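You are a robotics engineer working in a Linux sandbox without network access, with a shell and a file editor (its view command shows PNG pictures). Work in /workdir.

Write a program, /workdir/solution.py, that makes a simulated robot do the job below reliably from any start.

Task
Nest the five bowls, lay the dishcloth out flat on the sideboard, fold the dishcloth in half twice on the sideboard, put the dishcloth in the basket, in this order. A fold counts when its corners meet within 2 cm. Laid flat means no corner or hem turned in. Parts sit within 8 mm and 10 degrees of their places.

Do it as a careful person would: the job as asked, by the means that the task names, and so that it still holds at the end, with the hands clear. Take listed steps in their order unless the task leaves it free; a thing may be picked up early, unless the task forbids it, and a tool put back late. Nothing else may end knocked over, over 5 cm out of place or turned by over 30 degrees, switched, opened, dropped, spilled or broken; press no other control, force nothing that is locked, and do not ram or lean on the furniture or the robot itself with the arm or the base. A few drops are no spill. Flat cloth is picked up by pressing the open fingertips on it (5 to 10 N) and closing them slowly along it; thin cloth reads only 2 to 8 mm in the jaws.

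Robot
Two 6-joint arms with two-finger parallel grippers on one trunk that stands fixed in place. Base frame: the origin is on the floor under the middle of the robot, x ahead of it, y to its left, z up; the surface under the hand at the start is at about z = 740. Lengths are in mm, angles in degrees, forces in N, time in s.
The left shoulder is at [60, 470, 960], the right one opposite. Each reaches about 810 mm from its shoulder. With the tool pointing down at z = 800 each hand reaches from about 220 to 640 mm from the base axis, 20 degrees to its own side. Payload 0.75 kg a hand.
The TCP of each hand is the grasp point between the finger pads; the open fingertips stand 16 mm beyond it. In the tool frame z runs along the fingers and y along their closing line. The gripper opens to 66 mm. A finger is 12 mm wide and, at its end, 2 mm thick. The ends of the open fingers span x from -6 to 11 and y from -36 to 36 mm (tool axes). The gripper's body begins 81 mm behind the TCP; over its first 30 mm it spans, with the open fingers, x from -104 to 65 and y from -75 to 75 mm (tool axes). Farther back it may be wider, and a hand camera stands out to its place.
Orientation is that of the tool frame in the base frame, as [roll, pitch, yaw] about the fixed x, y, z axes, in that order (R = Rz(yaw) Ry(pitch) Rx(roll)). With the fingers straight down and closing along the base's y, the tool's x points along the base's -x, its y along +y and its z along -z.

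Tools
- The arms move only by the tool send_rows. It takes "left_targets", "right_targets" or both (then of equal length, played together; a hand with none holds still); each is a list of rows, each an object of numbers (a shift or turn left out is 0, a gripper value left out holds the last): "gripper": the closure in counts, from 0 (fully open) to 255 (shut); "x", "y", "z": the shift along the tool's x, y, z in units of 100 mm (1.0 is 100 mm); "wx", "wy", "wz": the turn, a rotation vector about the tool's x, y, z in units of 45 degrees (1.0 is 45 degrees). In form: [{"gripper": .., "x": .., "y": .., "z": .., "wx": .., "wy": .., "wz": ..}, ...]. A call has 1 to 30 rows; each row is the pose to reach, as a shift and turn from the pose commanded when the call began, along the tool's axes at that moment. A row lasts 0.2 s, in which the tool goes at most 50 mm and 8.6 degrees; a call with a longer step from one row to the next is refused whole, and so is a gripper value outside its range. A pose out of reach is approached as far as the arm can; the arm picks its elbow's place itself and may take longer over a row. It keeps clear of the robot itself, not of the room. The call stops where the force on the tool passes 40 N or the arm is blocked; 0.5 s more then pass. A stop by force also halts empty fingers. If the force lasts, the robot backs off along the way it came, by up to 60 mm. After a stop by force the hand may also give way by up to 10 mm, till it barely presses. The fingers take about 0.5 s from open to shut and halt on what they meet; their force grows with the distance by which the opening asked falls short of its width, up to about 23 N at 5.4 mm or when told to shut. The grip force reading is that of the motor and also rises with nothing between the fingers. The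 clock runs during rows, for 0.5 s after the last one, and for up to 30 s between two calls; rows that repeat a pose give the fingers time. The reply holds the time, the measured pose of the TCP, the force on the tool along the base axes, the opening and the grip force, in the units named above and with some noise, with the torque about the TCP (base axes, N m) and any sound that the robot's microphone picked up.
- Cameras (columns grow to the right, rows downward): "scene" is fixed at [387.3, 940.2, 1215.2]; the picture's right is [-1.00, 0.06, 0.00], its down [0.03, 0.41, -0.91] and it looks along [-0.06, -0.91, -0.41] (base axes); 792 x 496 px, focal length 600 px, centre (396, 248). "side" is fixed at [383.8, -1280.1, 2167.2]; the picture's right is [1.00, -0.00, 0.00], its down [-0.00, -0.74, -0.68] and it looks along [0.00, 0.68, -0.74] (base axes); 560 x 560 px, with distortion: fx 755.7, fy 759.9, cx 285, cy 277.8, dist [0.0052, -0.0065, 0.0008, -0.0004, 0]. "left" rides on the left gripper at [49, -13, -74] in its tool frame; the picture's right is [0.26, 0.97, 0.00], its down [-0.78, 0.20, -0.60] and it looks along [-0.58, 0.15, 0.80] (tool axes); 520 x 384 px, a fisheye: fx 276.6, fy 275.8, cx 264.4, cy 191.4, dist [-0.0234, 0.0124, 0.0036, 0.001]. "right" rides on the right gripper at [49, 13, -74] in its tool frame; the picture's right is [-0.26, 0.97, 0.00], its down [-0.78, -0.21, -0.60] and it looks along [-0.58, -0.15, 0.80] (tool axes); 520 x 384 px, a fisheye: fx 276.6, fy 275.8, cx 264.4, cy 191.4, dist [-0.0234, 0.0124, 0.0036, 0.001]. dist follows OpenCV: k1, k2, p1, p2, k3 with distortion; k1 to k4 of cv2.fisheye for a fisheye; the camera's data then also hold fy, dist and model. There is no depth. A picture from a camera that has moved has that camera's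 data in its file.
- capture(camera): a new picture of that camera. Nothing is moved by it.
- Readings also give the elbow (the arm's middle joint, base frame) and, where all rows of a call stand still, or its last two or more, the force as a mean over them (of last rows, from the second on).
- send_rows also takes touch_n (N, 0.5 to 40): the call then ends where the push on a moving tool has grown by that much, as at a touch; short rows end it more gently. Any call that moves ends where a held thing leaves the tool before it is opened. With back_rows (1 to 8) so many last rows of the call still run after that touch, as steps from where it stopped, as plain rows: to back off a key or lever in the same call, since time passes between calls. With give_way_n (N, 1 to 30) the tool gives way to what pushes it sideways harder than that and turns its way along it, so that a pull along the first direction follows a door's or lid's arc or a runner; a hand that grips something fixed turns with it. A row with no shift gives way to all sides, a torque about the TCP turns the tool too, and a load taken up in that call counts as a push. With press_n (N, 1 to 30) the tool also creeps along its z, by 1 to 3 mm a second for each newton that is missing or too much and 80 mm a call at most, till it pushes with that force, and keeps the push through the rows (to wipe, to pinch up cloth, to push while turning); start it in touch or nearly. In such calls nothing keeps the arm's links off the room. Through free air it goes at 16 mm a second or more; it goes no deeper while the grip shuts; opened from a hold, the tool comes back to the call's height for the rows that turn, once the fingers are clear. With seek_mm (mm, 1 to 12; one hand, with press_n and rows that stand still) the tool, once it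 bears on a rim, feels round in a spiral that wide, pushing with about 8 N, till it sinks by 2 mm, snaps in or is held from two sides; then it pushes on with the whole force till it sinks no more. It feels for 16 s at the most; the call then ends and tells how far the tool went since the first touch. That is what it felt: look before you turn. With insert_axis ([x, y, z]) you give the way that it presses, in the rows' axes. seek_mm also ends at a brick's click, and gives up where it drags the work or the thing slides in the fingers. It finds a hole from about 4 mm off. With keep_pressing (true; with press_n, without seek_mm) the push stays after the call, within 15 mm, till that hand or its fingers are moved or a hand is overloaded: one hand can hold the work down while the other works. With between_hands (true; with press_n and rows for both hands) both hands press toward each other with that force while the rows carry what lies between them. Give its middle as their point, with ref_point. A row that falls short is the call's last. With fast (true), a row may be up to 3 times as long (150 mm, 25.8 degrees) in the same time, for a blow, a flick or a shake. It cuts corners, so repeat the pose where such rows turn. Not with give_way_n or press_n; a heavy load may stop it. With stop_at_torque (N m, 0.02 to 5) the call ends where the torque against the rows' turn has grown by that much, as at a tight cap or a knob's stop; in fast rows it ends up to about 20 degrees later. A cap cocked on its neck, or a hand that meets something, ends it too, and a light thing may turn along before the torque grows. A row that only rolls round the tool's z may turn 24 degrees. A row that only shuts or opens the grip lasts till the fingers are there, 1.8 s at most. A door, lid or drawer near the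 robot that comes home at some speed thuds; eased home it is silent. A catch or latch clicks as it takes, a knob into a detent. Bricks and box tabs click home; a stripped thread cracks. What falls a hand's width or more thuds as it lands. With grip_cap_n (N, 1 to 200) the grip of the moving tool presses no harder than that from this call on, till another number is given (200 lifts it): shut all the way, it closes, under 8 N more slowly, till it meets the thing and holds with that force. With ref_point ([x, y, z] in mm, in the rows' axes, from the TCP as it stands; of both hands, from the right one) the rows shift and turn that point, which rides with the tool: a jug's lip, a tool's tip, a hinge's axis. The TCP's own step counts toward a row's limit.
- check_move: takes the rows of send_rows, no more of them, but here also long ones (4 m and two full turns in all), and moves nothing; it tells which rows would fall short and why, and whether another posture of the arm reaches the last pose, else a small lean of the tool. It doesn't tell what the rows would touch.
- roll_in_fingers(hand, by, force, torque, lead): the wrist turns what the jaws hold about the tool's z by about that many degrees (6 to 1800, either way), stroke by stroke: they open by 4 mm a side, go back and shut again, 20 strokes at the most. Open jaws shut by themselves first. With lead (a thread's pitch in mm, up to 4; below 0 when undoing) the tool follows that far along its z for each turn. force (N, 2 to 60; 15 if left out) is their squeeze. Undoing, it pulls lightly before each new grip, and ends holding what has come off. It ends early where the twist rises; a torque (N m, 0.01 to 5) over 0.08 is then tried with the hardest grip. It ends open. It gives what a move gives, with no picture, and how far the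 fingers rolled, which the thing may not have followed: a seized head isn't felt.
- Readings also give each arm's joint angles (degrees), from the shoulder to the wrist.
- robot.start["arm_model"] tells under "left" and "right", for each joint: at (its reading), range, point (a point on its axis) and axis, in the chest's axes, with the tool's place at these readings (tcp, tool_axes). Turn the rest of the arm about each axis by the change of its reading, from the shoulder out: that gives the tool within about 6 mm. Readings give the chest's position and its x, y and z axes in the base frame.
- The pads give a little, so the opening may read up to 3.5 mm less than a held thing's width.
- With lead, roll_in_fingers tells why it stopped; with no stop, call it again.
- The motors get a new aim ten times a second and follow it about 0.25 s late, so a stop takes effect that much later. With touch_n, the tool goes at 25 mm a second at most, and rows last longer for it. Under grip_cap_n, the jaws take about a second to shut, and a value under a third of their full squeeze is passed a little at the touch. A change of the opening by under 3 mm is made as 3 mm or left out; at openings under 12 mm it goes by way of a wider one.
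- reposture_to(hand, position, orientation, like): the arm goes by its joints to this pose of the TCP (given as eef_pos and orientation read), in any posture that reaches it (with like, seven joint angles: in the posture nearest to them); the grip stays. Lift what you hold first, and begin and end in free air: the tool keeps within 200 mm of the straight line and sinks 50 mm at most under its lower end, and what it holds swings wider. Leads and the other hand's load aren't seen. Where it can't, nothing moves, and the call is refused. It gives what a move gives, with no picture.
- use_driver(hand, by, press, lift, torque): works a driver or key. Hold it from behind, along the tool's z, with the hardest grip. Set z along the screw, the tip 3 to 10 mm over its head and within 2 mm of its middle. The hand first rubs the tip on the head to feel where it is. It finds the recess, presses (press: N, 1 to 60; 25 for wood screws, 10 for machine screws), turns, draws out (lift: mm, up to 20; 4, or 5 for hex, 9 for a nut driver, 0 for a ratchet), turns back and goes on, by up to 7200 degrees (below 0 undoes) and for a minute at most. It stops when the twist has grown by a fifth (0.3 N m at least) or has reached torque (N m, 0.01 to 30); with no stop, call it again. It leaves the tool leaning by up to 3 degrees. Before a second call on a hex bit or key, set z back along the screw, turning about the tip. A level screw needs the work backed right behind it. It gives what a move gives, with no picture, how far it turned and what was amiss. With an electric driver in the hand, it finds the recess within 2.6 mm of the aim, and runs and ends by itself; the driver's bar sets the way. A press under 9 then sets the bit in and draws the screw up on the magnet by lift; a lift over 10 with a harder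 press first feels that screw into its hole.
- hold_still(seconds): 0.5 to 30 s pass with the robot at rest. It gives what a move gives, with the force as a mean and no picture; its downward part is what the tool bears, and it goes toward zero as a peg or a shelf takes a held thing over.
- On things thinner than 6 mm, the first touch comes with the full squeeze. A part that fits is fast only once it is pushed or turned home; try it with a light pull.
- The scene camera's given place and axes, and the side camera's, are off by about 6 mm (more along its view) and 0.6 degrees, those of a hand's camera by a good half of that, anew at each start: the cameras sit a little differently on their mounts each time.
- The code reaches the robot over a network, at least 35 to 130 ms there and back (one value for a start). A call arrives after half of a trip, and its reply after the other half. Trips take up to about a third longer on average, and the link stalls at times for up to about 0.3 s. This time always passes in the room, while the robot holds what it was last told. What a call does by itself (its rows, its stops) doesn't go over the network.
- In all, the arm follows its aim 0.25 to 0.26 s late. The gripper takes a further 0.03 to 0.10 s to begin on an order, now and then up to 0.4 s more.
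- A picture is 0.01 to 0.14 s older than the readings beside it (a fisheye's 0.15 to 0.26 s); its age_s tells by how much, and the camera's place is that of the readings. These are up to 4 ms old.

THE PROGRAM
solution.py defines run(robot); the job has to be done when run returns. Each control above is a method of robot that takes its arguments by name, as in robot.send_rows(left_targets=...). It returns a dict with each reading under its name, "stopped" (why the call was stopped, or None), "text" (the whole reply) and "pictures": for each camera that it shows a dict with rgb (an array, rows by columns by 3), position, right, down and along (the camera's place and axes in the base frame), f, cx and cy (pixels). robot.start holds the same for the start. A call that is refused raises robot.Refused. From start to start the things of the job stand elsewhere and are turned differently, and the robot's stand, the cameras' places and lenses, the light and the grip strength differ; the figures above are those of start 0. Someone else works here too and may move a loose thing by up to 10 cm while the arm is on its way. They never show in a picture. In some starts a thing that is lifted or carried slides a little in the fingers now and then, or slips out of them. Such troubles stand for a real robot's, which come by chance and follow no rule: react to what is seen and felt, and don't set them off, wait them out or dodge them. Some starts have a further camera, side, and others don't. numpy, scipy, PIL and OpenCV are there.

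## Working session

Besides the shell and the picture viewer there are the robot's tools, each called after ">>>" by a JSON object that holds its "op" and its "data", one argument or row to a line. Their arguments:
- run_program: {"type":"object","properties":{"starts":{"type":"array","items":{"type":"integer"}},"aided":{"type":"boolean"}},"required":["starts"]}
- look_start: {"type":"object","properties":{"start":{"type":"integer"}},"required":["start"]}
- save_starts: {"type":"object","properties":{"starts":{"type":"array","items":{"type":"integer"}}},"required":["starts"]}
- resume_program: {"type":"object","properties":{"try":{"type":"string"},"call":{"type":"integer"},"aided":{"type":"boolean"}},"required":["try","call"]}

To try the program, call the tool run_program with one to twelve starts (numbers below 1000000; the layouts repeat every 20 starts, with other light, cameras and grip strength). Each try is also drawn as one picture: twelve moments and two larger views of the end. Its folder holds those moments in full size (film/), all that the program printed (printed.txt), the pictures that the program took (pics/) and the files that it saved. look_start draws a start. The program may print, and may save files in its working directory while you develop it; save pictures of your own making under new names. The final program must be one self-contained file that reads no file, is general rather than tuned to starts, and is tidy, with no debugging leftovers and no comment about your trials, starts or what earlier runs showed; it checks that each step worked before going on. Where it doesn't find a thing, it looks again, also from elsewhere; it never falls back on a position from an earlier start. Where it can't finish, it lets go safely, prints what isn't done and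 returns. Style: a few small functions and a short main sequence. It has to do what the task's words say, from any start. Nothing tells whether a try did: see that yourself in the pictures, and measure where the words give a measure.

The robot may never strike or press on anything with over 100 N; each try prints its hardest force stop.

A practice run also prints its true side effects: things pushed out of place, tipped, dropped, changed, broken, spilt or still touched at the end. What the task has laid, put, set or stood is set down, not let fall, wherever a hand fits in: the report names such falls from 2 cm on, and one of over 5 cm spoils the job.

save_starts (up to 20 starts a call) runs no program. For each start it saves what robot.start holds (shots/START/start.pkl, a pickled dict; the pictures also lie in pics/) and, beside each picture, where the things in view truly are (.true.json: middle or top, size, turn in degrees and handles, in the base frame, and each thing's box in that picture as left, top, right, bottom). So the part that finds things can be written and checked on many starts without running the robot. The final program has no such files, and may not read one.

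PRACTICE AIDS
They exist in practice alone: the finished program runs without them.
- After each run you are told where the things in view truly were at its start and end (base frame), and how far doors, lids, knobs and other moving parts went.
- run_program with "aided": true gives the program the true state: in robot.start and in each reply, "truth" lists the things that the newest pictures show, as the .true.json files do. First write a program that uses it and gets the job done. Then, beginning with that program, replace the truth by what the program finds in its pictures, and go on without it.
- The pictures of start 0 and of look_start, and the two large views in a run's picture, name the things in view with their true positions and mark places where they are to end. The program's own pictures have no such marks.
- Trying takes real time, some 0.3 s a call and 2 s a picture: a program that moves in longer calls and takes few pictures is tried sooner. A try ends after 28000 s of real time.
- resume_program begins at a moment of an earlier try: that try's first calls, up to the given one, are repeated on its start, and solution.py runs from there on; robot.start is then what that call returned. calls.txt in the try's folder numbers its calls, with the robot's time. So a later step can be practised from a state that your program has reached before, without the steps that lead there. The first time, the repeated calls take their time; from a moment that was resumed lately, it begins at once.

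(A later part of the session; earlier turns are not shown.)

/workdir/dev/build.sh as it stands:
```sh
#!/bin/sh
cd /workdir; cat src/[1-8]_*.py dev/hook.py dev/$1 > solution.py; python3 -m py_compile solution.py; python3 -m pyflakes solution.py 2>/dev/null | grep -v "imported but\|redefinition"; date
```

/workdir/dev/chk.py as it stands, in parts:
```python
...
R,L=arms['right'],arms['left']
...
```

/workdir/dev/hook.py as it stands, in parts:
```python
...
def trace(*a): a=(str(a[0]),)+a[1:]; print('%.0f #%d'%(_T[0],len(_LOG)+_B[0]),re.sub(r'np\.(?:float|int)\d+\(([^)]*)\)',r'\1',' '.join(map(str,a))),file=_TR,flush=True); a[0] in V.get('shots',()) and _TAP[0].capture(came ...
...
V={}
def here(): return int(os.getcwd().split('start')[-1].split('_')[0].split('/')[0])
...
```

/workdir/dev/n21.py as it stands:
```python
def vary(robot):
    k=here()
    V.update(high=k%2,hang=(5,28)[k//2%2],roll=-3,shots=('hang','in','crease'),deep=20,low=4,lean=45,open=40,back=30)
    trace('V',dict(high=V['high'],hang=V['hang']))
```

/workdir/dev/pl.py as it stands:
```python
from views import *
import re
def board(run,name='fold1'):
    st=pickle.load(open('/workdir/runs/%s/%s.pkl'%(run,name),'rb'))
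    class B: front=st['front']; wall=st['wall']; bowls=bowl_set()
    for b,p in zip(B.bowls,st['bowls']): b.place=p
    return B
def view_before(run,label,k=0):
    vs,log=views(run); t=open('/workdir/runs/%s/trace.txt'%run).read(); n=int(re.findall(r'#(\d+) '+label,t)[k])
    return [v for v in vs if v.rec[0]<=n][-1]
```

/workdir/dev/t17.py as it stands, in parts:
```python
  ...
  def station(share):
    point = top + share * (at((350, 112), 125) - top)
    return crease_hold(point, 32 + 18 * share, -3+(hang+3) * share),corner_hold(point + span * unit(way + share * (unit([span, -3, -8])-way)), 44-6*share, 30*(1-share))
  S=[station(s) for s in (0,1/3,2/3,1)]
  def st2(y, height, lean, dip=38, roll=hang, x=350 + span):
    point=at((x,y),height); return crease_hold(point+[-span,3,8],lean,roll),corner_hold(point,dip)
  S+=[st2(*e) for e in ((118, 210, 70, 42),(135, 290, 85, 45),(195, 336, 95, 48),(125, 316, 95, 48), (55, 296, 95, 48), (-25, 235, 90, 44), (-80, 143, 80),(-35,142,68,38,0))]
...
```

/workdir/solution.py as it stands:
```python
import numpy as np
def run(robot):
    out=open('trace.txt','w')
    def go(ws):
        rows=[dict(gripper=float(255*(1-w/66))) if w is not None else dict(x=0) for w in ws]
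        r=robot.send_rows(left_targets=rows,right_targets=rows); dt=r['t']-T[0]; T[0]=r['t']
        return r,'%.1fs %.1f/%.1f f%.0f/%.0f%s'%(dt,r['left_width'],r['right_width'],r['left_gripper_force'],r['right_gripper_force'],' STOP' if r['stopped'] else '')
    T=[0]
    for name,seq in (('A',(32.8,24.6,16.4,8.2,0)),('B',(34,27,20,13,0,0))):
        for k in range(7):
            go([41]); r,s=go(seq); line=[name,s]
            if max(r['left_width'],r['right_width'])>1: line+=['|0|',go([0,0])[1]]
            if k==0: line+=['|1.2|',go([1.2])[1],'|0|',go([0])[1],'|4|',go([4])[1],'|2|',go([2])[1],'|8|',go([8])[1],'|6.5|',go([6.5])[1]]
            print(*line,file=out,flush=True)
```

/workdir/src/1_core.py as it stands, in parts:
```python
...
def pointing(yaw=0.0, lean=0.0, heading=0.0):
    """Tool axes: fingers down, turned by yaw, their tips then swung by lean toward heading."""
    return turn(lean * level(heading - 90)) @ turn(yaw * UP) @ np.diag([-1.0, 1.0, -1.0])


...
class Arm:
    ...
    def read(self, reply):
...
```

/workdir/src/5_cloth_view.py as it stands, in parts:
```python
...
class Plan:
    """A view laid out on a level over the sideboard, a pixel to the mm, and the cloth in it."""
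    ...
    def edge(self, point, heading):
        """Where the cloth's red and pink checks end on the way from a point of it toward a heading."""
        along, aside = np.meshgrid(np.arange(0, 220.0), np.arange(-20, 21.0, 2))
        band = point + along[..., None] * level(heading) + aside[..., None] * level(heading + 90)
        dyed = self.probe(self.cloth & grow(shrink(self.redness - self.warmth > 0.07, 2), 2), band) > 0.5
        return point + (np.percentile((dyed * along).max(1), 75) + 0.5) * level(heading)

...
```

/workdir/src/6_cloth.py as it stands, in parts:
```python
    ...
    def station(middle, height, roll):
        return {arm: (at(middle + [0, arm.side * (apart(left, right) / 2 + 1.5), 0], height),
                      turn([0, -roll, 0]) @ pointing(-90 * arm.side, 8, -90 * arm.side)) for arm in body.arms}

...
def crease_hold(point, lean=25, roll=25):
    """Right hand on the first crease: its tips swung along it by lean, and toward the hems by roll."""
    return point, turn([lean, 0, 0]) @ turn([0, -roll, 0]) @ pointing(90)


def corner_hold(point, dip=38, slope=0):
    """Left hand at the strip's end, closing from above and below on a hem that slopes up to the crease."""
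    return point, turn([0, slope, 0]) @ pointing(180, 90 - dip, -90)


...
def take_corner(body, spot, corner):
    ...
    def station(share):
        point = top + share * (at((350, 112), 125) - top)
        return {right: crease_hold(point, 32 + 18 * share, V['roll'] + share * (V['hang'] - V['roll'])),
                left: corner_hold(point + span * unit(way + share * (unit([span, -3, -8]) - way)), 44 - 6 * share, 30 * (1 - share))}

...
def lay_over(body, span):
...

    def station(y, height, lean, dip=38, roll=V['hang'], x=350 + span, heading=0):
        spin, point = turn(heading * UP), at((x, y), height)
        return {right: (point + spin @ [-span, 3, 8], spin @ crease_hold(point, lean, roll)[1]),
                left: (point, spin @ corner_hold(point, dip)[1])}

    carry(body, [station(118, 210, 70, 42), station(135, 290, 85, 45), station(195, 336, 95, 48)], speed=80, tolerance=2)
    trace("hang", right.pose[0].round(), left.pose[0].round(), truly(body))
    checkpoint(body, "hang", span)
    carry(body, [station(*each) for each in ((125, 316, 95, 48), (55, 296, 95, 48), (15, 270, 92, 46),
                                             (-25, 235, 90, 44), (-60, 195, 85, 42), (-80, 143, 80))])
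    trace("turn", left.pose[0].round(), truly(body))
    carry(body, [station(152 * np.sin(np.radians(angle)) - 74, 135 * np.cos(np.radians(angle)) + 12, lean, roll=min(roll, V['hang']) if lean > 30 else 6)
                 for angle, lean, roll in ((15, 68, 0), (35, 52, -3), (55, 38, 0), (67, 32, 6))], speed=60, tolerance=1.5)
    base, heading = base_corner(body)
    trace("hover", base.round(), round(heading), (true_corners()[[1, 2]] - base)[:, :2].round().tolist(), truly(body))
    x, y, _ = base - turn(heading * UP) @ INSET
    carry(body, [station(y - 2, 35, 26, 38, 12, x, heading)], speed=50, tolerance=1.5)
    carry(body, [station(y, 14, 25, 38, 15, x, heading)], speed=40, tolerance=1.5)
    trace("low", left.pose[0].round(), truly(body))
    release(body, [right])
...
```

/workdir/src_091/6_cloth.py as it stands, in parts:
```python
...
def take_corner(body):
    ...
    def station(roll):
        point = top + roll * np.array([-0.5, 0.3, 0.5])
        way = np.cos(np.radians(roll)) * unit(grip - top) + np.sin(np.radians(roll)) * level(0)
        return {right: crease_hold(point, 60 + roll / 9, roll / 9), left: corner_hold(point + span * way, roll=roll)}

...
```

```bash
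cd /workdir; python3 - <<'E'
s=open('src/6_cloth.py').read()
s=s.replace("pointing(180, 90 - dip, -90)","pointing(0, 90 - dip, -90)")
s=s.replace("crease_hold(point, 32 + 18 * share, V['roll'] + share * (V['hang'] - V['roll']))","crease_hold(point, 32 + 18 * share, V['roll'] + share * (3 - V['roll']))")
s=s.replace("""    def station(y, height, lean, dip=38, roll=V['hang'], x=350 + span, heading=0):
""","""    def station(y, height, lean, dip=38, roll=None, x=350 + span, heading=0):
        roll = roll if roll is not None else V['hang'] if lean >= 90 else 3
""")
s=s.replace("roll=min(roll, V['hang']) if lean > 30 else 6)","roll=roll)")
open('src/6_cloth.py','w').write(s)
t=open('dev/t17.py').read()
t=t.replace("-3+(hang+3) * share","-3+6 * share").replace("roll=hang, x=350 + span):\n    point","roll=None, x=350 + span):\n    roll=roll if roll is not None else hang if lean>=90 else 3\n    point").replace("(-25, 235, 90, 44),","(-25, 235, 90, 44),(-60,195,85,42),")
open('dev/t17.py','w').write(t)
E
sh dev/build.sh n21.py; cd dev; python3 t17.py 2>&1 | tail -45 | cut -c1-150
```

```text
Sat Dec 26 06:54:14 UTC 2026
4.440892098500626e-16
r [351. 111.   5.] [ 68.  56.  64. -28.  30.   2.] step 0 low 24 x 215 385 slab 242
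r [357. 107.  35.] [ 63.  53.  64.  -3.  33. -24.] step 3 low 58 x 253 408 slab 253
r [365. 103.  55.] [ 58.  52.  61.  18.  40. -44.] step 2 low 79 x 280 433 slab 280
r [375.  97.  75.] [ 54.  53.  55.  28.  50. -54.] step 1 low 98 x 304 456 slab 304
r [389.  91.  95.] [ 52.  52.  55.  31.  51. -57.] step 0 low 117 x 318 470 slab 318
r [399.  86. 108.] [ 50.  50.  56.  33.  51. -59.] step 0 low 128 x 328 480 slab 375
l [449. 134.  94.] [20. 45. 80. 59. 73.  9.] step 0 low 75 x 408 606 slab 421
l [449.  92.  27.] [25. 56. 72. 62. 68.  8.] step 1 low 8 x 408 606 slab 418
l [455.  92.  27.] [24. 57. 70. 61. 68.  9.] step 0 low 8 x 414 612 slab 424
[(55, 319), (45, 301), (48, 303)] (36, 285)
[[-0.87 -0.36 -0.35]
 [-0.    0.69 -0.72]
 [ 0.5  -0.62 -0.6 ]]
l [456. 107.  28.] [23. 56. 72. 61. 69.  7.] step 0 low 10 x 415 614 slab 425
94.18067742376883
r [375.  97.  75.] [ 54.  53.  55.  28.  50. -54.] step 0 low 98 x 304 456 slab 304
r [367. 102.  92.] [ 54.  48.  64.  35.  41. -60.] step 1 low 110 x 293 444 slab 293
r [358. 107. 108.] [ 55.  44.  72.  45.  33. -69.] step 1 low 116 x 281 432 slab 282
r [350. 112. 125.] [ 56.  41.  78.  58.  27. -81.] step 2 low 122 x 269 421 slab 271
r [350. 121. 218.] [  54.   34.   85.  100.   30. -117.] step 5 low 181 x 269 421 slab None
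r [350. 138. 298.] [  54.   32.   82.  118.   36. -129.] step 2 low 238 x 269 421 slab None
r [350. 198. 344.] [  59.   41.   65.  128.   33. -133.] step 2 low 267 x 265 418 slab None
r [350. 128. 324.] [  54.   31.   87.  135.   44. -143.] step 3 low 247 x 265 418 slab None
r [350.  58. 304.] [  49.   24.  103.  135.   54. -148.] step 2 low 227 x 265 418 slab None
r [350. -22. 243.] [  40.   22.  118.  129.   63. -154.] step 2 low 176 x 265 418 slab None
r [350. -57. 203.] [  35.   23.  122.  122.   65. -155.] step 1 low 143 x 269 421 slab 316
r [350. -77. 151.] [  33.   28.  124.  120.   65. -160.] step 1 low 98 x 269 421 slab 269
r [350. -32. 150.] [  39.   26.  114.  108.   48. -143.] step 2 low 117 x 275 425 slab 275
[(42, 298), (38, 300), (44, 304), (56, 310), (68, 338), (69, 354), (69, 364), (69, 364), (69, 364), (69, 363), (69, 358), (69, 358), (69, 338)]
r [375.  97.  75.] [ 54.  53.  55.  28.  50. -54.] step 0 low 98 x 304 456 slab 304
r [367. 102.  92.] [ 54.  48.  64.  35.  41. -60.] step 1 low 110 x 293 444 slab 293
r [358. 107. 108.] [ 55.  44.  72.  45.  33. -69.] step 1 low 116 x 281 432 slab 282
r [350. 112. 125.] [ 56.  41.  78.  58.  27. -81.] step 2 low 122 x 269 421 slab 271
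r [350. 121. 218.] [  54.   34.   85.  100.   30. -117.] step 5 low 181 x 269 421 slab None
r [350. 138. 298.] [  54.   32.   82.  118.   36. -129.] step 2 low 238 x 269 421 slab None
r [350. 198. 344.] [  68.   37.   71.  198.   23. -198.] step 10 low 268 x 204 378 slab None
r [350. 128. 324.] [  65.   27.   93.  187.   34. -187.] step 3 low 248 x 204 378 slab None
r [350.  58. 304.] [  60.   20.  110.  180.   44. -180.] step 2 low 228 x 204 378 slab None
r [350. -22. 243.] [  53.   17.  127.  171.   54. -178.] step 2 low 176 x 204 378 slab None
r [350. -57. 203.] [  35.   23.  122.  122.   65. -155.] step 6 low 143 x 269 421 slab 316
r [350. -77. 151.] [  33.   28.  124.  120.   65. -160.] step 1 low 98 x 269 421 slab 269
r [350. -32. 150.] [  39.   26.  114.  108.   48. -143.] step 2 low 117 x 275 425 slab 275
[(42, 298), (38, 300), (44, 304), (56, 310), (68, 338), (69, 354), (70, 375), (70, 375), (70, 375), (70, 374), (69, 358), (69, 358), (69, 338)]
```

```bash
cd /workdir/dev; cat > t18.py <<'E'
from pl import *
import glob
for r in sorted(glob.glob('/workdir/runs/092_start*')+glob.glob('/workdir/runs/090_start141')):
    run=r.split('/')[-1]; t=open(r+'/trace.txt').read()
    m=re.search(r'#\d+ crease \[(.*?)\] \[(.*?)\].*?NL \[(.*?)\]',t)
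    if not m: continue
    B=board(run); v=view_before(run,'crease'); p=Plan(v,B)
    old_end=np.array(m[1].split(),float); old_spot=np.array(m[2].split(),float)
    end=p.edge(old_end-[0,50,0],90); spot=Plan(v,B,14).edge(end-[0,18,0],180)+[12,0,0]
    print(run,old_end[:2],(end-old_end)[:2].round(1),old_spot[:2],(spot-old_spot)[:2].round(1),m[3])
E
python3 t18.py
```

```text
090_start141 [392.9 129. ] [ 0.  -1.5] [332. 111.] [18.4 -1.5] 468, 138, 741
092_start124 [390.5 129. ] [ 0.  -0.5] [348. 111.] [ 1.  -0.5] 466, 133, 741
092_start125 [397. 128.] [ 0.  -0.5] [355. 110.] [ 0.5 -0.5] 473, 128, 741
092_start126 [393.7 129. ] [ 0.  -1.5] [347. 111.] [ 1.2 -1.5] 463, 137, 741
092_start127 [395.4 128. ] [ 0.  -1.5] [344. 110.] [ 3.9 -1.5] 462, 132, 741
092_start130 [395.2 128. ] [ 0.  -1.5] [351. 110.] [ 1.7 -1.5] 474, 134, 741
092_start131 [392.4 127. ] [ 0.  -1.5] [350. 109.] [ 1.9 -1.5] 472, 126, 741
092_start138 [394.2 129. ] [ 0.  -1.5] [348. 111.] [ 1.7 -1.5] 474, 129, 741
092_start140 [392.7 134. ] [ 0.  -0.5] [351. 116.] [ 1.2 -0.5] 474, 131, 741
092_start141 [388.5 127. ] [ 0.  -0.5] [337. 109.] [ 8.  -0.5] 463, 135, 741
092_start144 [393.8 127. ] [ 0.  -3.5] [350. 109.] [ 1.3 -3.5] 465, 134, 741
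```

```bash
cd /workdir; sed -i 's/75) + 0.5) \* level/75) + 1.5) * level/' src/5_cloth_view.py; cd dev; python3 -c "
from chk import *
print(R.range)"; cd ..; sed -i 's/hang=(5,28)/hang=(3,22)/' dev/n21.py; sh dev/build.sh n21.py
```

```text
[[-175.  175.]
 [-104.   70.]
 [   2.  178.]
 [-175.  175.]
 [-105.  126.]
 [-175.  175.]]
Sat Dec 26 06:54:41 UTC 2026
```

```bash
cd /workdir; cat > dev/n21.py <<'E'
def vary(robot):
    k=here()
    V.update(high=k%2,hang=3,roll=(-3,-3,10)[k//2%3],shots=('hang','in','crease'),deep=20,low=4,lean=45,open=40,back=30)
    trace('V',dict(high=V['high'],roll=V['roll']))
E
sh dev/build.sh n21.py
```

```text
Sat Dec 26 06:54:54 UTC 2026
```

>>> {"op": "run_program", "data": {
  "starts": [120,121,122,123,124,125,126,127,128,129,130,131],
  "aided": true
}}

```text
start 120: the program ran to its end; ended at 341 s after 246 calls; force stops 0; side effects: none; picture: runs/094_start120/film.png
truly, at the start (base frame, mm): blue prep bowl middle [337.0, 271.0, 765.0], turned -92.0 degrees; green prep bowl middle [542.0, 370.0, 763.0], turned -90.0 degrees; yellow prep bowl middle [436.0, 351.0, 761.0], turned -90.0 degrees; orange prep bowl middle [562.0, 136.0, 759.0], turned -85.0 degrees; red prep bowl middle [501.0, 243.0, 757.0], turned -108.0 degrees; dishcloth middle [417.0, -27.0, 753.0], its own corners [[337.0, 77.0, 741.0], [332.0, -116.0, 741.0], [520.0, -131.0, 751.0], [513.0, 61.0, 741.0]], 40% lying open; sideboard top [448.0, -30.0, 740.0], turned 90.0 degrees; cloth basket top [440.0, -355.0, 744.0], turned -90.0 degrees; basket middle [440.0, -355.0, 762.0], turned -90.0 degrees
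truly, at the end (base frame, mm): blue prep bowl middle [336.0, 317.0, 765.0], turned -90.0 degrees; green prep bowl middle [336.0, 316.0, 767.0], turned -70.0 degrees; yellow prep bowl middle [336.0, 320.0, 769.0], turned -84.0 degrees; orange prep bowl middle [336.0, 318.0, 771.0], turned -172.0 degrees; red prep bowl middle [334.0, 316.0, 773.0], turned -132.0 degrees; dishcloth middle [410.0, 2.0, 744.0], its own corners [[344.0, 185.0, 744.0], [349.0, -174.0, 741.0], [494.0, -175.0, 741.0], [494.0, 182.0, 741.0]], 58% lying open; sideboard top [448.0, -30.0, 740.0], turned 90.0 degrees; cloth basket top [440.0, -355.0, 744.0], turned -90.0 degrees; basket middle [440.0, -355.0, 762.0], turned -90.0 degrees
Not done: the fingers did not catch the dishcloth.

start 121: the program ran to its end; ended at 357 s after 251 calls; force stops 0; side effects: none; picture: runs/094_start121/film.png
truly, at the start (base frame, mm): blue prep bowl middle [338.0, 221.0, 765.0], turned -95.0 degrees; green prep bowl middle [567.0, 344.0, 763.0], turned -90.0 degrees; yellow prep bowl middle [382.0, 354.0, 761.0], turned -108.0 degrees; orange prep bowl middle [534.0, 141.0, 759.0], turned -122.0 degrees; red prep bowl middle [515.0, 241.0, 757.0], turned -86.0 degrees; dishcloth middle [417.0, -28.0, 753.0], its own corners [[337.0, 77.0, 741.0], [332.0, -116.0, 741.0], [520.0, -131.0, 751.0], [513.0, 60.0, 741.0]], 40% lying open; sideboard top [448.0, -30.0, 740.0], turned 90.0 degrees; cloth basket top [440.0, -355.0, 744.0], turned -90.0 degrees; basket middle [440.0, -355.0, 762.0], turned -90.0 degrees
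truly, at the end (base frame, mm): blue prep bowl middle [337.0, 323.0, 765.0], turned -94.0 degrees; green prep bowl middle [339.0, 324.0, 767.0], turned -96.0 degrees; yellow prep bowl middle [339.0, 328.0, 769.0], turned -104.0 degrees; orange prep bowl middle [338.0, 327.0, 771.0], turned -175.0 degrees; red prep bowl middle [336.0, 326.0, 773.0], turned -132.0 degrees; dishcloth middle [428.0, 5.0, 745.0], its own corners [[340.0, 188.0, 743.0], [340.0, -171.0, 741.0], [496.0, -172.0, 741.0], [490.0, 186.0, 741.0]], 58% lying open; sideboard top [448.0, -30.0, 740.0], turned 90.0 degrees; cloth basket top [440.0, -355.0, 744.0], turned -90.0 degrees; basket middle [440.0, -355.0, 762.0], turned -90.0 degrees
Not done: the fingers did not catch the dishcloth.

start 122: the program ran to its end; ended at 480 s after 342 calls; force stops 0; side effects: dish cloth is still touched; picture: runs/094_start122/film.png
truly, at the start (base frame, mm): blue prep bowl middle [339.0, 320.0, 765.0], turned -74.0 degrees; green prep bowl middle [574.0, 368.0, 763.0], turned -90.0 degrees; yellow prep bowl middle [465.0, 355.0, 761.0], turned -100.0 degrees; orange prep bowl middle [436.0, 149.0, 759.0], turned -88.0 degrees; red prep bowl middle [561.0, 210.0, 757.0], turned -98.0 degrees; dishcloth middle [417.0, -28.0, 753.0], its own corners [[337.0, 77.0, 741.0], [332.0, -116.0, 741.0], [520.0, -131.0, 751.0], [513.0, 60.0, 741.0]], 40% lying open; sideboard top [448.0, -30.0, 740.0], turned 90.0 degrees; cloth basket top [440.0, -355.0, 744.0], turned -90.0 degrees; basket middle [440.0, -355.0, 762.0], turned -90.0 degrees
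truly, at the end (base frame, mm): blue prep bowl middle [339.0, 322.0, 765.0], turned -73.0 degrees; green prep bowl middle [338.0, 319.0, 767.0], turned -168.0 degrees; yellow prep bowl middle [338.0, 321.0, 769.0], turned -102.0 degrees; orange prep bowl middle [339.0, 321.0, 771.0], turned -79.0 degrees; red prep bowl middle [339.0, 319.0, 773.0], turned 175.0 degrees; dishcloth middle [401.0, 16.0, 753.0], its own corners [[464.0, 104.0, 742.0], [461.0, 92.0, 742.0], [463.0, 90.0, 741.0], [466.0, 95.0, 747.0]], 22% lying open; sideboard top [448.0, -30.0, 740.0], turned 90.0 degrees; cloth basket top [440.0, -355.0, 744.0], turned -90.0 degrees; basket middle [440.0, -355.0, 762.0], turned -90.0 degrees
Not done: the fingers did not catch the dishcloth.

start 123: the program ran to its end; ended at 347 s after 246 calls; force stops 0; side effects: none; picture: runs/094_start123/film.png
truly, at the start (base frame, mm): blue prep bowl middle [333.0, 289.0, 765.0], turned -99.0 degrees; green prep bowl middle [557.0, 373.0, 763.0], turned -90.0 degrees; yellow prep bowl middle [449.0, 369.0, 761.0], turned -96.0 degrees; orange prep bowl middle [462.0, 164.0, 759.0], turned -93.0 degrees; red prep bowl middle [545.0, 149.0, 757.0], turned -103.0 degrees; dishcloth middle [417.0, -27.0, 753.0], its own corners [[337.0, 77.0, 741.0], [332.0, -116.0, 741.0], [520.0, -131.0, 751.0], [513.0, 61.0, 741.0]], 40% lying open; sideboard top [448.0, -30.0, 740.0], turned 90.0 degrees; cloth basket top [440.0, -355.0, 744.0], turned -90.0 degrees; basket middle [440.0, -355.0, 762.0], turned -90.0 degrees
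truly, at the end (base frame, mm): blue prep bowl middle [333.0, 320.0, 765.0], turned -98.0 degrees; green prep bowl middle [334.0, 320.0, 767.0], turned -59.0 degrees; yellow prep bowl middle [336.0, 323.0, 769.0], turned -99.0 degrees; orange prep bowl middle [334.0, 324.0, 771.0], turned -96.0 degrees; red prep bowl middle [334.0, 319.0, 773.0], turned -175.0 degrees; dishcloth middle [415.0, 8.0, 743.0], its own corners [[353.0, 193.0, 743.0], [352.0, -167.0, 741.0], [499.0, -169.0, 741.0], [496.0, 189.0, 741.0]], 57% lying open; sideboard top [448.0, -30.0, 740.0], turned 90.0 degrees; cloth basket top [440.0, -355.0, 744.0], turned -90.0 degrees; basket middle [440.0, -355.0, 762.0], turned -90.0 degrees; adobo leaflet middle [529.0, 188.0, 544.0], turned -90.0 degrees
Not done: the fingers did not catch the dishcloth.

start 124: the program ran to its end; ended at 344 s after 235 calls; force stops 0; side effects: none; picture: runs/094_start124/film.png
truly, at the start (base frame, mm): blue prep bowl middle [356.0, 196.0, 765.0], turned -73.0 degrees; green prep bowl middle [559.0, 363.0, 763.0], turned -86.0 degrees; yellow prep bowl middle [376.0, 356.0, 761.0], turned -77.0 degrees; orange prep bowl middle [485.0, 147.0, 759.0], turned -86.0 degrees; red prep bowl middle [547.0, 261.0, 757.0], turned -86.0 degrees; dishcloth middle [417.0, -27.0, 753.0], its own corners [[337.0, 77.0, 741.0], [332.0, -116.0, 741.0], [520.0, -131.0, 751.0], [513.0, 61.0, 741.0]], 40% lying open; sideboard top [448.0, -30.0, 740.0], turned 90.0 degrees; cloth basket top [440.0, -355.0, 744.0], turned -90.0 degrees
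truly, at the end (base frame, mm): blue prep bowl middle [358.0, 316.0, 765.0], turned -74.0 degrees; green prep bowl middle [358.0, 315.0, 767.0], turned -86.0 degrees; yellow prep bowl middle [358.0, 319.0, 769.0], turned -78.0 degrees; orange prep bowl middle [358.0, 316.0, 771.0], turned -104.0 degrees; red prep bowl middle [359.0, 319.0, 773.0], turned -91.0 degrees; dishcloth middle [422.0, 3.0, 745.0], its own corners [[344.0, 186.0, 743.0], [340.0, -172.0, 741.0], [493.0, -174.0, 741.0], [486.0, 183.0, 741.0]], 58% lying open; sideboard top [448.0, -30.0, 740.0], turned 90.0 degrees; cloth basket top [440.0, -355.0, 744.0], turned -90.0 degrees; basket middle [440.0, -355.0, 762.0], turned -90.0 degrees
Not done: the fingers did not catch the dishcloth.

start 125: the program ran to its end; ended at 332 s after 234 calls; force stops 0; side effects: none; picture: runs/094_start125/film.png
truly, at the start (base frame, mm): blue prep bowl middle [349.0, 220.0, 765.0], turned -79.0 degrees; green prep bowl middle [564.0, 354.0, 763.0], turned -88.0 degrees; yellow prep bowl middle [439.0, 371.0, 761.0], turned -97.0 degrees; orange prep bowl middle [465.0, 185.0, 759.0], turned -82.0 degrees; red prep bowl middle [554.0, 176.0, 757.0], turned -100.0 degrees; dishcloth middle [417.0, -27.0, 753.0], its own corners [[337.0, 77.0, 741.0], [332.0, -116.0, 741.0], [520.0, -131.0, 751.0], [513.0, 61.0, 741.0]], 40% lying open; sideboard top [448.0, -30.0, 740.0], turned 90.0 degrees; cloth basket top [440.0, -355.0, 744.0], turned -90.0 degrees; basket middle [440.0, -355.0, 762.0], turned -90.0 degrees
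truly, at the end (base frame, mm): blue prep bowl middle [351.0, 319.0, 765.0], turned -80.0 degrees; green prep bowl middle [351.0, 321.0, 767.0], turned -71.0 degrees; yellow prep bowl middle [352.0, 325.0, 769.0], turned -100.0 degrees; orange prep bowl middle [351.0, 324.0, 771.0], turned -82.0 degrees; red prep bowl middle [350.0, 322.0, 773.0], turned -166.0 degrees; dishcloth middle [405.0, 2.0, 746.0], its own corners [[341.0, 185.0, 742.0], [336.0, -174.0, 741.0], [488.0, -177.0, 741.0], [491.0, 181.0, 741.0]], 59% lying open; sideboard top [448.0, -30.0, 740.0], turned 90.0 degrees; cloth basket top [440.0, -355.0, 744.0], turned -90.0 degrees; basket middle [440.0, -355.0, 762.0], turned -90.0 degrees
Not done: the fingers did not catch the dishcloth.

start 126: the program ran to its end; ended at 330 s after 224 calls; force stops 0; side effects: none; picture: runs/094_start126/film.png
truly, at the start (base frame, mm): blue prep bowl middle [333.0, 319.0, 765.0], turned -86.0 degrees; green prep bowl middle [570.0, 343.0, 763.0], turned -83.0 degrees; yellow prep bowl middle [452.0, 373.0, 761.0], turned -89.0 degrees; orange prep bowl middle [452.0, 210.0, 759.0], turned -85.0 degrees; red prep bowl middle [587.0, 140.0, 757.0], turned -119.0 degrees; dishcloth middle [417.0, -27.0, 753.0], its own corners [[337.0, 77.0, 741.0], [332.0, -116.0, 741.0], [520.0, -131.0, 751.0], [513.0, 61.0, 741.0]], 40% lying open; sideboard top [448.0, -30.0, 740.0], turned 90.0 degrees; cloth basket top [440.0, -355.0, 744.0], turned -90.0 degrees
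truly, at the end (base frame, mm): blue prep bowl middle [332.0, 317.0, 765.0], turned -86.0 degrees; green prep bowl middle [332.0, 318.0, 767.0], turned -50.0 degrees; yellow prep bowl middle [332.0, 321.0, 769.0], turned -90.0 degrees; orange prep bowl middle [329.0, 322.0, 771.0], turned -81.0 degrees; red prep bowl middle [332.0, 323.0, 773.0], turned -174.0 degrees; dishcloth middle [419.0, -15.0, 746.0], its own corners [[287.0, 152.0, 743.0], [389.0, -189.0, 741.0], [481.0, -196.0, 741.0], [537.0, 155.0, 741.0]], 73% lying open; sideboard top [448.0, -30.0, 740.0], turned 90.0 degrees; cloth basket top [440.0, -355.0, 744.0], turned -90.0 degrees; basket middle [440.0, -355.0, 762.0], turned -90.0 degrees
Not done: the fingers did not catch the dishcloth.

start 127: the program ran to its end; ended at 344 s after 240 calls; force stops 0; side effects: none; picture: runs/094_start127/film.png
truly, at the start (base frame, mm): blue prep bowl middle [338.0, 272.0, 765.0], turned -76.0 degrees; green prep bowl middle [545.0, 360.0, 763.0], turned -85.0 degrees; yellow prep bowl middle [373.0, 383.0, 761.0], turned -89.0 degrees; orange prep bowl middle [482.0, 211.0, 759.0], turned -81.0 degrees; red prep bowl middle [570.0, 263.0, 757.0], turned -101.0 degrees; dishcloth middle [417.0, -28.0, 753.0], its own corners [[337.0, 77.0, 741.0], [332.0, -116.0, 741.0], [520.0, -131.0, 751.0], [513.0, 60.0, 741.0]], 40% lying open; sideboard top [448.0, -30.0, 740.0], turned 90.0 degrees; cloth basket top [440.0, -355.0, 744.0], turned -90.0 degrees; basket middle [440.0, -355.0, 762.0], turned -90.0 degrees
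truly, at the end (base frame, mm): blue prep bowl middle [337.0, 318.0, 765.0], turned -75.0 degrees; green prep bowl middle [339.0, 321.0, 767.0], turned -71.0 degrees; yellow prep bowl middle [338.0, 320.0, 769.0], turned -87.0 degrees; orange prep bowl middle [337.0, 316.0, 771.0], turned -80.0 degrees; red prep bowl middle [340.0, 320.0, 773.0], turned -45.0 degrees; dishcloth middle [403.0, 6.0, 743.0], its own corners [[342.0, 189.0, 743.0], [348.0, -172.0, 741.0], [485.0, -173.0, 741.0], [483.0, 186.0, 741.0]], 56% lying open; sideboard top [448.0, -30.0, 740.0], turned 90.0 degrees; cloth basket top [440.0, -355.0, 744.0], turned -90.0 degrees; basket middle [440.0, -355.0, 762.0], turned -90.0 degrees
Not done: the fingers did not catch the dishcloth.

start 128: the program ran to its end; ended at 344 s after 232 calls; force stops 0; side effects: none; picture: runs/094_start128/film.png
truly, at the start (base frame, mm): blue prep bowl middle [350.0, 206.0, 765.0], turned -69.0 degrees; green prep bowl middle [558.0, 355.0, 763.0], turned -92.0 degrees; yellow prep bowl middle [393.0, 367.0, 761.0], turned -106.0 degrees; orange prep bowl middle [503.0, 128.0, 759.0], turned -60.0 degrees; red prep bowl middle [480.0, 223.0, 757.0], turned -98.0 degrees; dishcloth middle [417.0, -28.0, 753.0], its own corners [[337.0, 77.0, 741.0], [332.0, -116.0, 741.0], [520.0, -131.0, 751.0], [513.0, 60.0, 741.0]], 40% lying open; sideboard top [448.0, -30.0, 740.0], turned 90.0 degrees; cloth basket top [440.0, -355.0, 744.0], turned -90.0 degrees; basket middle [440.0, -355.0, 762.0], turned -90.0 degrees
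truly, at the end (base frame, mm): blue prep bowl middle [351.0, 320.0, 765.0], turned -68.0 degrees; green prep bowl middle [351.0, 323.0, 767.0], turned -82.0 degrees; yellow prep bowl middle [352.0, 326.0, 769.0], turned -105.0 degrees; orange prep bowl middle [352.0, 325.0, 771.0], turned -103.0 degrees; red prep bowl middle [352.0, 322.0, 773.0], turned -101.0 degrees; dishcloth middle [426.0, 4.0, 745.0], its own corners [[342.0, 188.0, 744.0], [338.0, -171.0, 741.0], [496.0, -173.0, 741.0], [494.0, 184.0, 741.0]], 61% lying open; sideboard top [448.0, -30.0, 740.0], turned 90.0 degrees; cloth basket top [440.0, -355.0, 744.0], turned -90.0 degrees; basket middle [440.0, -355.0, 762.0], turned -90.0 degrees
Not done: the fingers did not catch the dishcloth.

start 129: the program ran to its end; ended at 347 s after 241 calls; force stops 0; side effects: none; picture: runs/094_start129/film.png
truly, at the start (base frame, mm): blue prep bowl middle [341.0, 278.0, 765.0], turned -96.0 degrees; green prep bowl middle [551.0, 367.0, 763.0], turned -95.0 degrees; yellow prep bowl middle [439.0, 359.0, 761.0], turned -89.0 degrees; orange prep bowl middle [472.0, 264.0, 759.0], turned -90.0 degrees; red prep bowl middle [559.0, 148.0, 757.0], turned -79.0 degrees; dishcloth middle [417.0, -28.0, 753.0], its own corners [[337.0, 77.0, 741.0], [332.0, -116.0, 741.0], [520.0, -131.0, 751.0], [513.0, 60.0, 741.0]], 40% lying open; sideboard top [448.0, -30.0, 740.0], turned 90.0 degrees; cloth basket top [440.0, -355.0, 744.0], turned -90.0 degrees; basket middle [440.0, -355.0, 762.0], turned -90.0 degrees
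truly, at the end (base frame, mm): blue prep bowl middle [340.0, 317.0, 765.0], turned -94.0 degrees; green prep bowl middle [341.0, 316.0, 767.0], turned -79.0 degrees; yellow prep bowl middle [341.0, 315.0, 769.0], turned -89.0 degrees; orange prep bowl middle [341.0, 319.0, 771.0], turned -89.0 degrees; red prep bowl middle [340.0, 316.0, 773.0], turned -169.0 degrees; dishcloth middle [424.0, -17.0, 745.0], its own corners [[295.0, 159.0, 743.0], [331.0, -200.0, 741.0], [501.0, -199.0, 741.0], [545.0, 155.0, 741.0]], 82% lying open; sideboard top [448.0, -30.0, 740.0], turned 90.0 degrees; cloth basket top [440.0, -355.0, 744.0], turned -90.0 degrees; basket middle [440.0, -355.0, 762.0], turned -90.0 degrees; lunch carrier leaflet middle [529.0, -248.0, 544.0], turned -90.0 degrees
Not done: the fingers did not catch the dishcloth.

start 130: the program ran to its end; ended at 345 s after 243 calls; force stops 0; side effects: none; picture: runs/094_start130/film.png
truly, at the start (base frame, mm): blue prep bowl middle [324.0, 262.0, 765.0], turned -92.0 degrees; green prep bowl middle [546.0, 371.0, 763.0], turned -88.0 degrees; yellow prep bowl middle [426.0, 379.0, 761.0], turned -89.0 degrees; orange prep bowl middle [589.0, 123.0, 759.0], turned -88.0 degrees; red prep bowl middle [532.0, 273.0, 757.0], turned -73.0 degrees; dishcloth middle [417.0, -28.0, 753.0], its own corners [[337.0, 77.0, 741.0], [332.0, -116.0, 741.0], [520.0, -131.0, 751.0], [513.0, 60.0, 741.0]], 40% lying open; sideboard top [448.0, -30.0, 740.0], turned 90.0 degrees; cloth basket top [440.0, -355.0, 744.0], turned -90.0 degrees; basket middle [440.0, -355.0, 762.0], turned -90.0 degrees
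truly, at the end (base frame, mm): blue prep bowl middle [322.0, 319.0, 765.0], turned -89.0 degrees; green prep bowl middle [321.0, 320.0, 767.0], turned -52.0 degrees; yellow prep bowl middle [319.0, 324.0, 769.0], turned -87.0 degrees; orange prep bowl middle [322.0, 321.0, 771.0], turned -143.0 degrees; red prep bowl middle [322.0, 323.0, 773.0], turned -61.0 degrees; dishcloth middle [428.0, 5.0, 744.0], its own corners [[338.0, 191.0, 743.0], [330.0, -168.0, 741.0], [496.0, -175.0, 741.0], [504.0, 182.0, 741.0]], 64% lying open; sideboard top [448.0, -30.0, 740.0], turned 90.0 degrees; cloth basket top [440.0, -355.0, 744.0], turned -90.0 degrees; basket middle [440.0, -355.0, 762.0], turned -90.0 degrees
Not done: the fingers did not catch the dishcloth.

start 131: the program ran to its end; ended at 344 s after 239 calls; force stops 0; side effects: none; picture: runs/094_start131/film.png
truly, at the start (base frame, mm): blue prep bowl middle [356.0, 245.0, 765.0], turned -89.0 degrees; green prep bowl middle [555.0, 349.0, 763.0], turned -82.0 degrees; yellow prep bowl middle [326.0, 363.0, 761.0], turned -91.0 degrees; orange prep bowl middle [484.0, 244.0, 759.0], turned -91.0 degrees; red prep bowl middle [562.0, 166.0, 757.0], turned -91.0 degrees; dishcloth middle [417.0, -27.0, 753.0], its own corners [[337.0, 77.0, 741.0], [332.0, -116.0, 741.0], [520.0, -131.0, 751.0], [513.0, 61.0, 741.0]], 40% lying open; sideboard top [448.0, -30.0, 740.0], turned 90.0 degrees; cloth basket top [440.0, -355.0, 744.0], turned -90.0 degrees; basket middle [440.0, -355.0, 762.0], turned -90.0 degrees
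truly, at the end (base frame, mm): blue prep bowl middle [354.0, 321.0, 765.0], turned -87.0 degrees; green prep bowl middle [355.0, 322.0, 767.0], turned -69.0 degrees; yellow prep bowl middle [356.0, 326.0, 769.0], turned -90.0 degrees; orange prep bowl middle [356.0, 325.0, 771.0], turned -90.0 degrees; red prep bowl middle [356.0, 321.0, 773.0], turned -174.0 degrees; dishcloth middle [426.0, 1.0, 746.0], its own corners [[346.0, 189.0, 743.0], [336.0, -171.0, 741.0], [483.0, -181.0, 741.0], [492.0, 177.0, 741.0]], 58% lying open; sideboard top [448.0, -30.0, 740.0], turned 90.0 degrees; cloth basket top [440.0, -355.0, 744.0], turned -90.0 degrees; basket middle [440.0, -355.0, 762.0], turned -90.0 degrees
Not done: the fingers did not catch the dishcloth.
```

```bash
cd /workdir; for s in 120 121 126 122; do echo == $s; sed -n '/checkpoint flat/,$p' runs/094_start$s/trace.txt | cut -c1-190 | head -12; done; python3 - <<'E'
import pickle
for s in (120,121,123):
    log,_=pickle.load(open('/workdir/runs/094_start%d/log.pkl'%s,'rb'))
    for n,k,r in log[-12:]:
        print(n,r.get('t'),r.get('left_width'),r.get('left_gripper_force'),r.get('right_width'),r.get('right_gripper_force'),r.get('stopped'))
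    print()
E
```

```text
== 120
315 #231 checkpoint flat | [[283, 181, 743], [281, -174, 741], [557, -177, 741], [558, 180, 741]] top 744 open 1.00
319 #233 hem right 25.5 [-0.2 -0.   0. ] | [[283, 181, 743], [281, -174, 741], [557, -177, 741], [558, 180, 741]] top 744 open 1.00
323 #235 hem left 12.5 [1.1 0.  0. ] | [[283, 181, 743], [281, -174, 741], [557, -177, 741], [558, 180, 741]] top 744 open 1.00
328 #239 press [([0.0, -0.1, 2.2], 12.7, -0.03), ([-1.9, 0.1, 1.0], 11.0, 0.01)]
338 #244 closed [(5.5, 13.2), (3.9, 12.5)] | [[305, 185, 742], [301, -177, 741], [540, -176, 741], [535, 180, 741]] top 761 open 0.88
338 #244 UNFINISHED the fingers did not catch the dishcloth
== 121
328 #234 checkpoint flat | [[278, 185, 743], [281, -170, 741], [553, -168, 741], [553, 189, 741]] top 745 open 1.00
332 #236 hem right 22.5 [-0.2 -0.   0. ] | [[278, 185, 743], [281, -170, 741], [553, -168, 741], [553, 189, 741]] top 745 open 1.00
336 #238 hem left 12.5 [1.3 0.  0. ] | [[278, 185, 743], [281, -170, 741], [553, -168, 741], [553, 189, 741]] top 745 open 1.00
343 #244 press [([1.1, 0.4, -0.5], 12.3, 0.01), ([0.5, 0.8, 1.0], 9.2, -0.06)]
353 #249 closed [(3.8, 14.9), (3.4, 8.2)] | [[300, 192, 743], [298, -170, 741], [533, -170, 741], [532, 190, 741]] top 760 open 0.89
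353 #249 UNFINISHED the fingers did not catch the dishcloth
== 126
299 #206 checkpoint flat | [[275, 184, 743], [279, -171, 741], [552, -169, 741], [553, 188, 741]] top 743 open 1.00
303 #208 hem right 23.5 [-0.1  0.   0. ] | [[275, 184, 743], [279, -171, 741], [552, -169, 741], [553, 188, 741]] top 743 open 1.00
307 #210 hem left 16.5 [1.1 0.  0. ] | [[275, 184, 743], [279, -171, 741], [552, -169, 741], [553, 188, 741]] top 743 open 1.00
313 #215 press [([-1.3, -1.6, -1.1], 10.2, 0.26), ([-1.4, -0.1, -0.2], 9.7, 0.03)]
323 #220 closed [(5.1, 12.3), (2.5, 8.6)] | [[299, 188, 743], [301, -173, 741], [534, -171, 741], [527, 188, 741]] top 759 open 0.90
323 #220 UNFINISHED the fingers did not catch the dishcloth
326 #221 !! send_rows stopped in row 3 (left hand): the force on the tool changed by as much as was asked; the commanded pose now lies on the row's line, as far along as the tool got
== 122
307 #219 checkpoint flat | [[282, 185, 743], [285, -169, 741], [558, -167, 741], [558, 190, 741]] top 744 open 0.99
311 #221 hem right 22.5 [-0.4 -0.   0. ] | [[282, 185, 743], [285, -169, 741], [558, -167, 741], [558, 190, 741]] top 744 open 0.99
316 #223 hem left 16.5 [1.6 0.  0. ] | [[282, 185, 743], [285, -169, 741], [558, -167, 741], [558, 190, 741]] top 744 open 0.99
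324 #231 press [([-0.3, 0.5, -0.7], 9.4, 0.18), ([0.5, -1.1, 1.3], 9.3, 0.07)]
327 #233 closed [(2.5, 9.4), (2.3, 8.6)] | [[308, 192, 742], [304, -169, 741], [537, -170, 741], [537, 188, 741]] top 760 open 0.88
335 #237 hang | GAPS [9, -3, 2] [20, -1, 3] NL [503, 135, 762] NR [499, -223, 765] top 901 open 0.11
346 #246 checkpoint fold1 | GAPS [1, -2, 1] [2, 0, 2] NL [474, 136, 741] NR [473, -224, 741] top 758 open 0.51
354 #249 OUTLINE [414. -52.] [152. 361.] 0 42002 | GAPS [1, -2, 1] [2, 0, 2] NL [474, 136, 741] NR [473, -224, 741] top 758 open 0.51
357 #252 crease [394.3 128.2 740. ] [350.8 110.2 745. ] | GAPS [1, -2, 1] [2, 0, 2] NL [474, 136, 741] NR [473, -224, 741] top 758 open 0.51 [474. 133. 743.]
375 #265 scooped 2.3 [2.1 2.7 5.6] | GAPS [-3, -2, 2] [2, 0, 2] NL [473, 136, 741] NR [473, -223, 741] top 758 open 0.51
375 #265 checkpoint crease | GAPS [-3, -2, 2] [2, 0, 2] NL [473, 136, 741] NR [473, -223, 741] top 758 open 0.51
383 #273 raised | GAPS [1, -5, 2] [2, 0, 2] NL [464, 138, 747] NR [473, -223, 741] top 856 open 0.43
capture None None None None None None
send_rows 324.9 40.9 0.0 40.9 0.1 None
send_rows 325.9 40.9 0.1 40.9 0.1 None
send_rows 327.0 40.9 0.3 40.9 0.1 None
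send_rows 328.0 40.9 0.0 40.8 0.0 None
send_rows 329.7 13.3 1.4 12.9 2.2 None
send_rows 335.3 3.9 2.6 5.5 4.4 None
send_rows 336.1 3.9 2.3 5.5 5.0 None
send_rows 336.8 3.9 2.8 5.5 4.9 None
send_rows 337.6 3.9 2.4 5.5 4.5 None
send_rows 339.5 2.4 25.3 2.4 24.6 None
send_rows 341.1 65.5 0.1 66.0 0.0 None

send_rows 338.9 40.7 0.1 40.7 0.1 None
send_rows 339.8 40.7 0.1 40.7 0.2 None
send_rows 341.0 40.7 0.0 40.7 0.1 None
send_rows 342.0 40.7 0.0 41.0 0.4 None
send_rows 343.0 40.7 0.0 40.7 0.0 None
send_rows 344.8 12.2 0.9 12.2 1.8 None
send_rows 350.3 3.4 4.2 3.8 5.5 None
send_rows 351.1 3.4 4.4 3.8 4.9 None
send_rows 351.9 3.4 4.6 3.8 5.0 None
send_rows 352.7 3.4 4.7 3.8 4.9 None
send_rows 354.8 2.3 33.0 2.3 33.1 None
send_rows 356.8 66.1 0.2 66.1 0.0 None

send_rows 329.8 41.0 0.1 41.0 0.0 None
send_rows 330.8 41.0 0.0 41.0 0.2 None
send_rows 331.9 41.0 0.2 41.0 0.1 None
send_rows 332.9 41.0 0.3 41.0 0.0 None
send_rows 333.9 41.0 0.3 41.0 0.1 None
send_rows 335.7 12.5 1.2 11.9 0.9 None
send_rows 341.3 4.3 4.1 3.2 5.0 None
send_rows 342.1 4.3 4.0 3.2 4.9 None
send_rows 342.9 4.3 4.3 3.2 4.7 None
send_rows 343.7 4.3 3.8 3.2 4.3 None
send_rows 345.7 2.3 33.0 2.9 4.2 None
send_rows 347.1 66.0 0.0 66.0 0.1 None
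```

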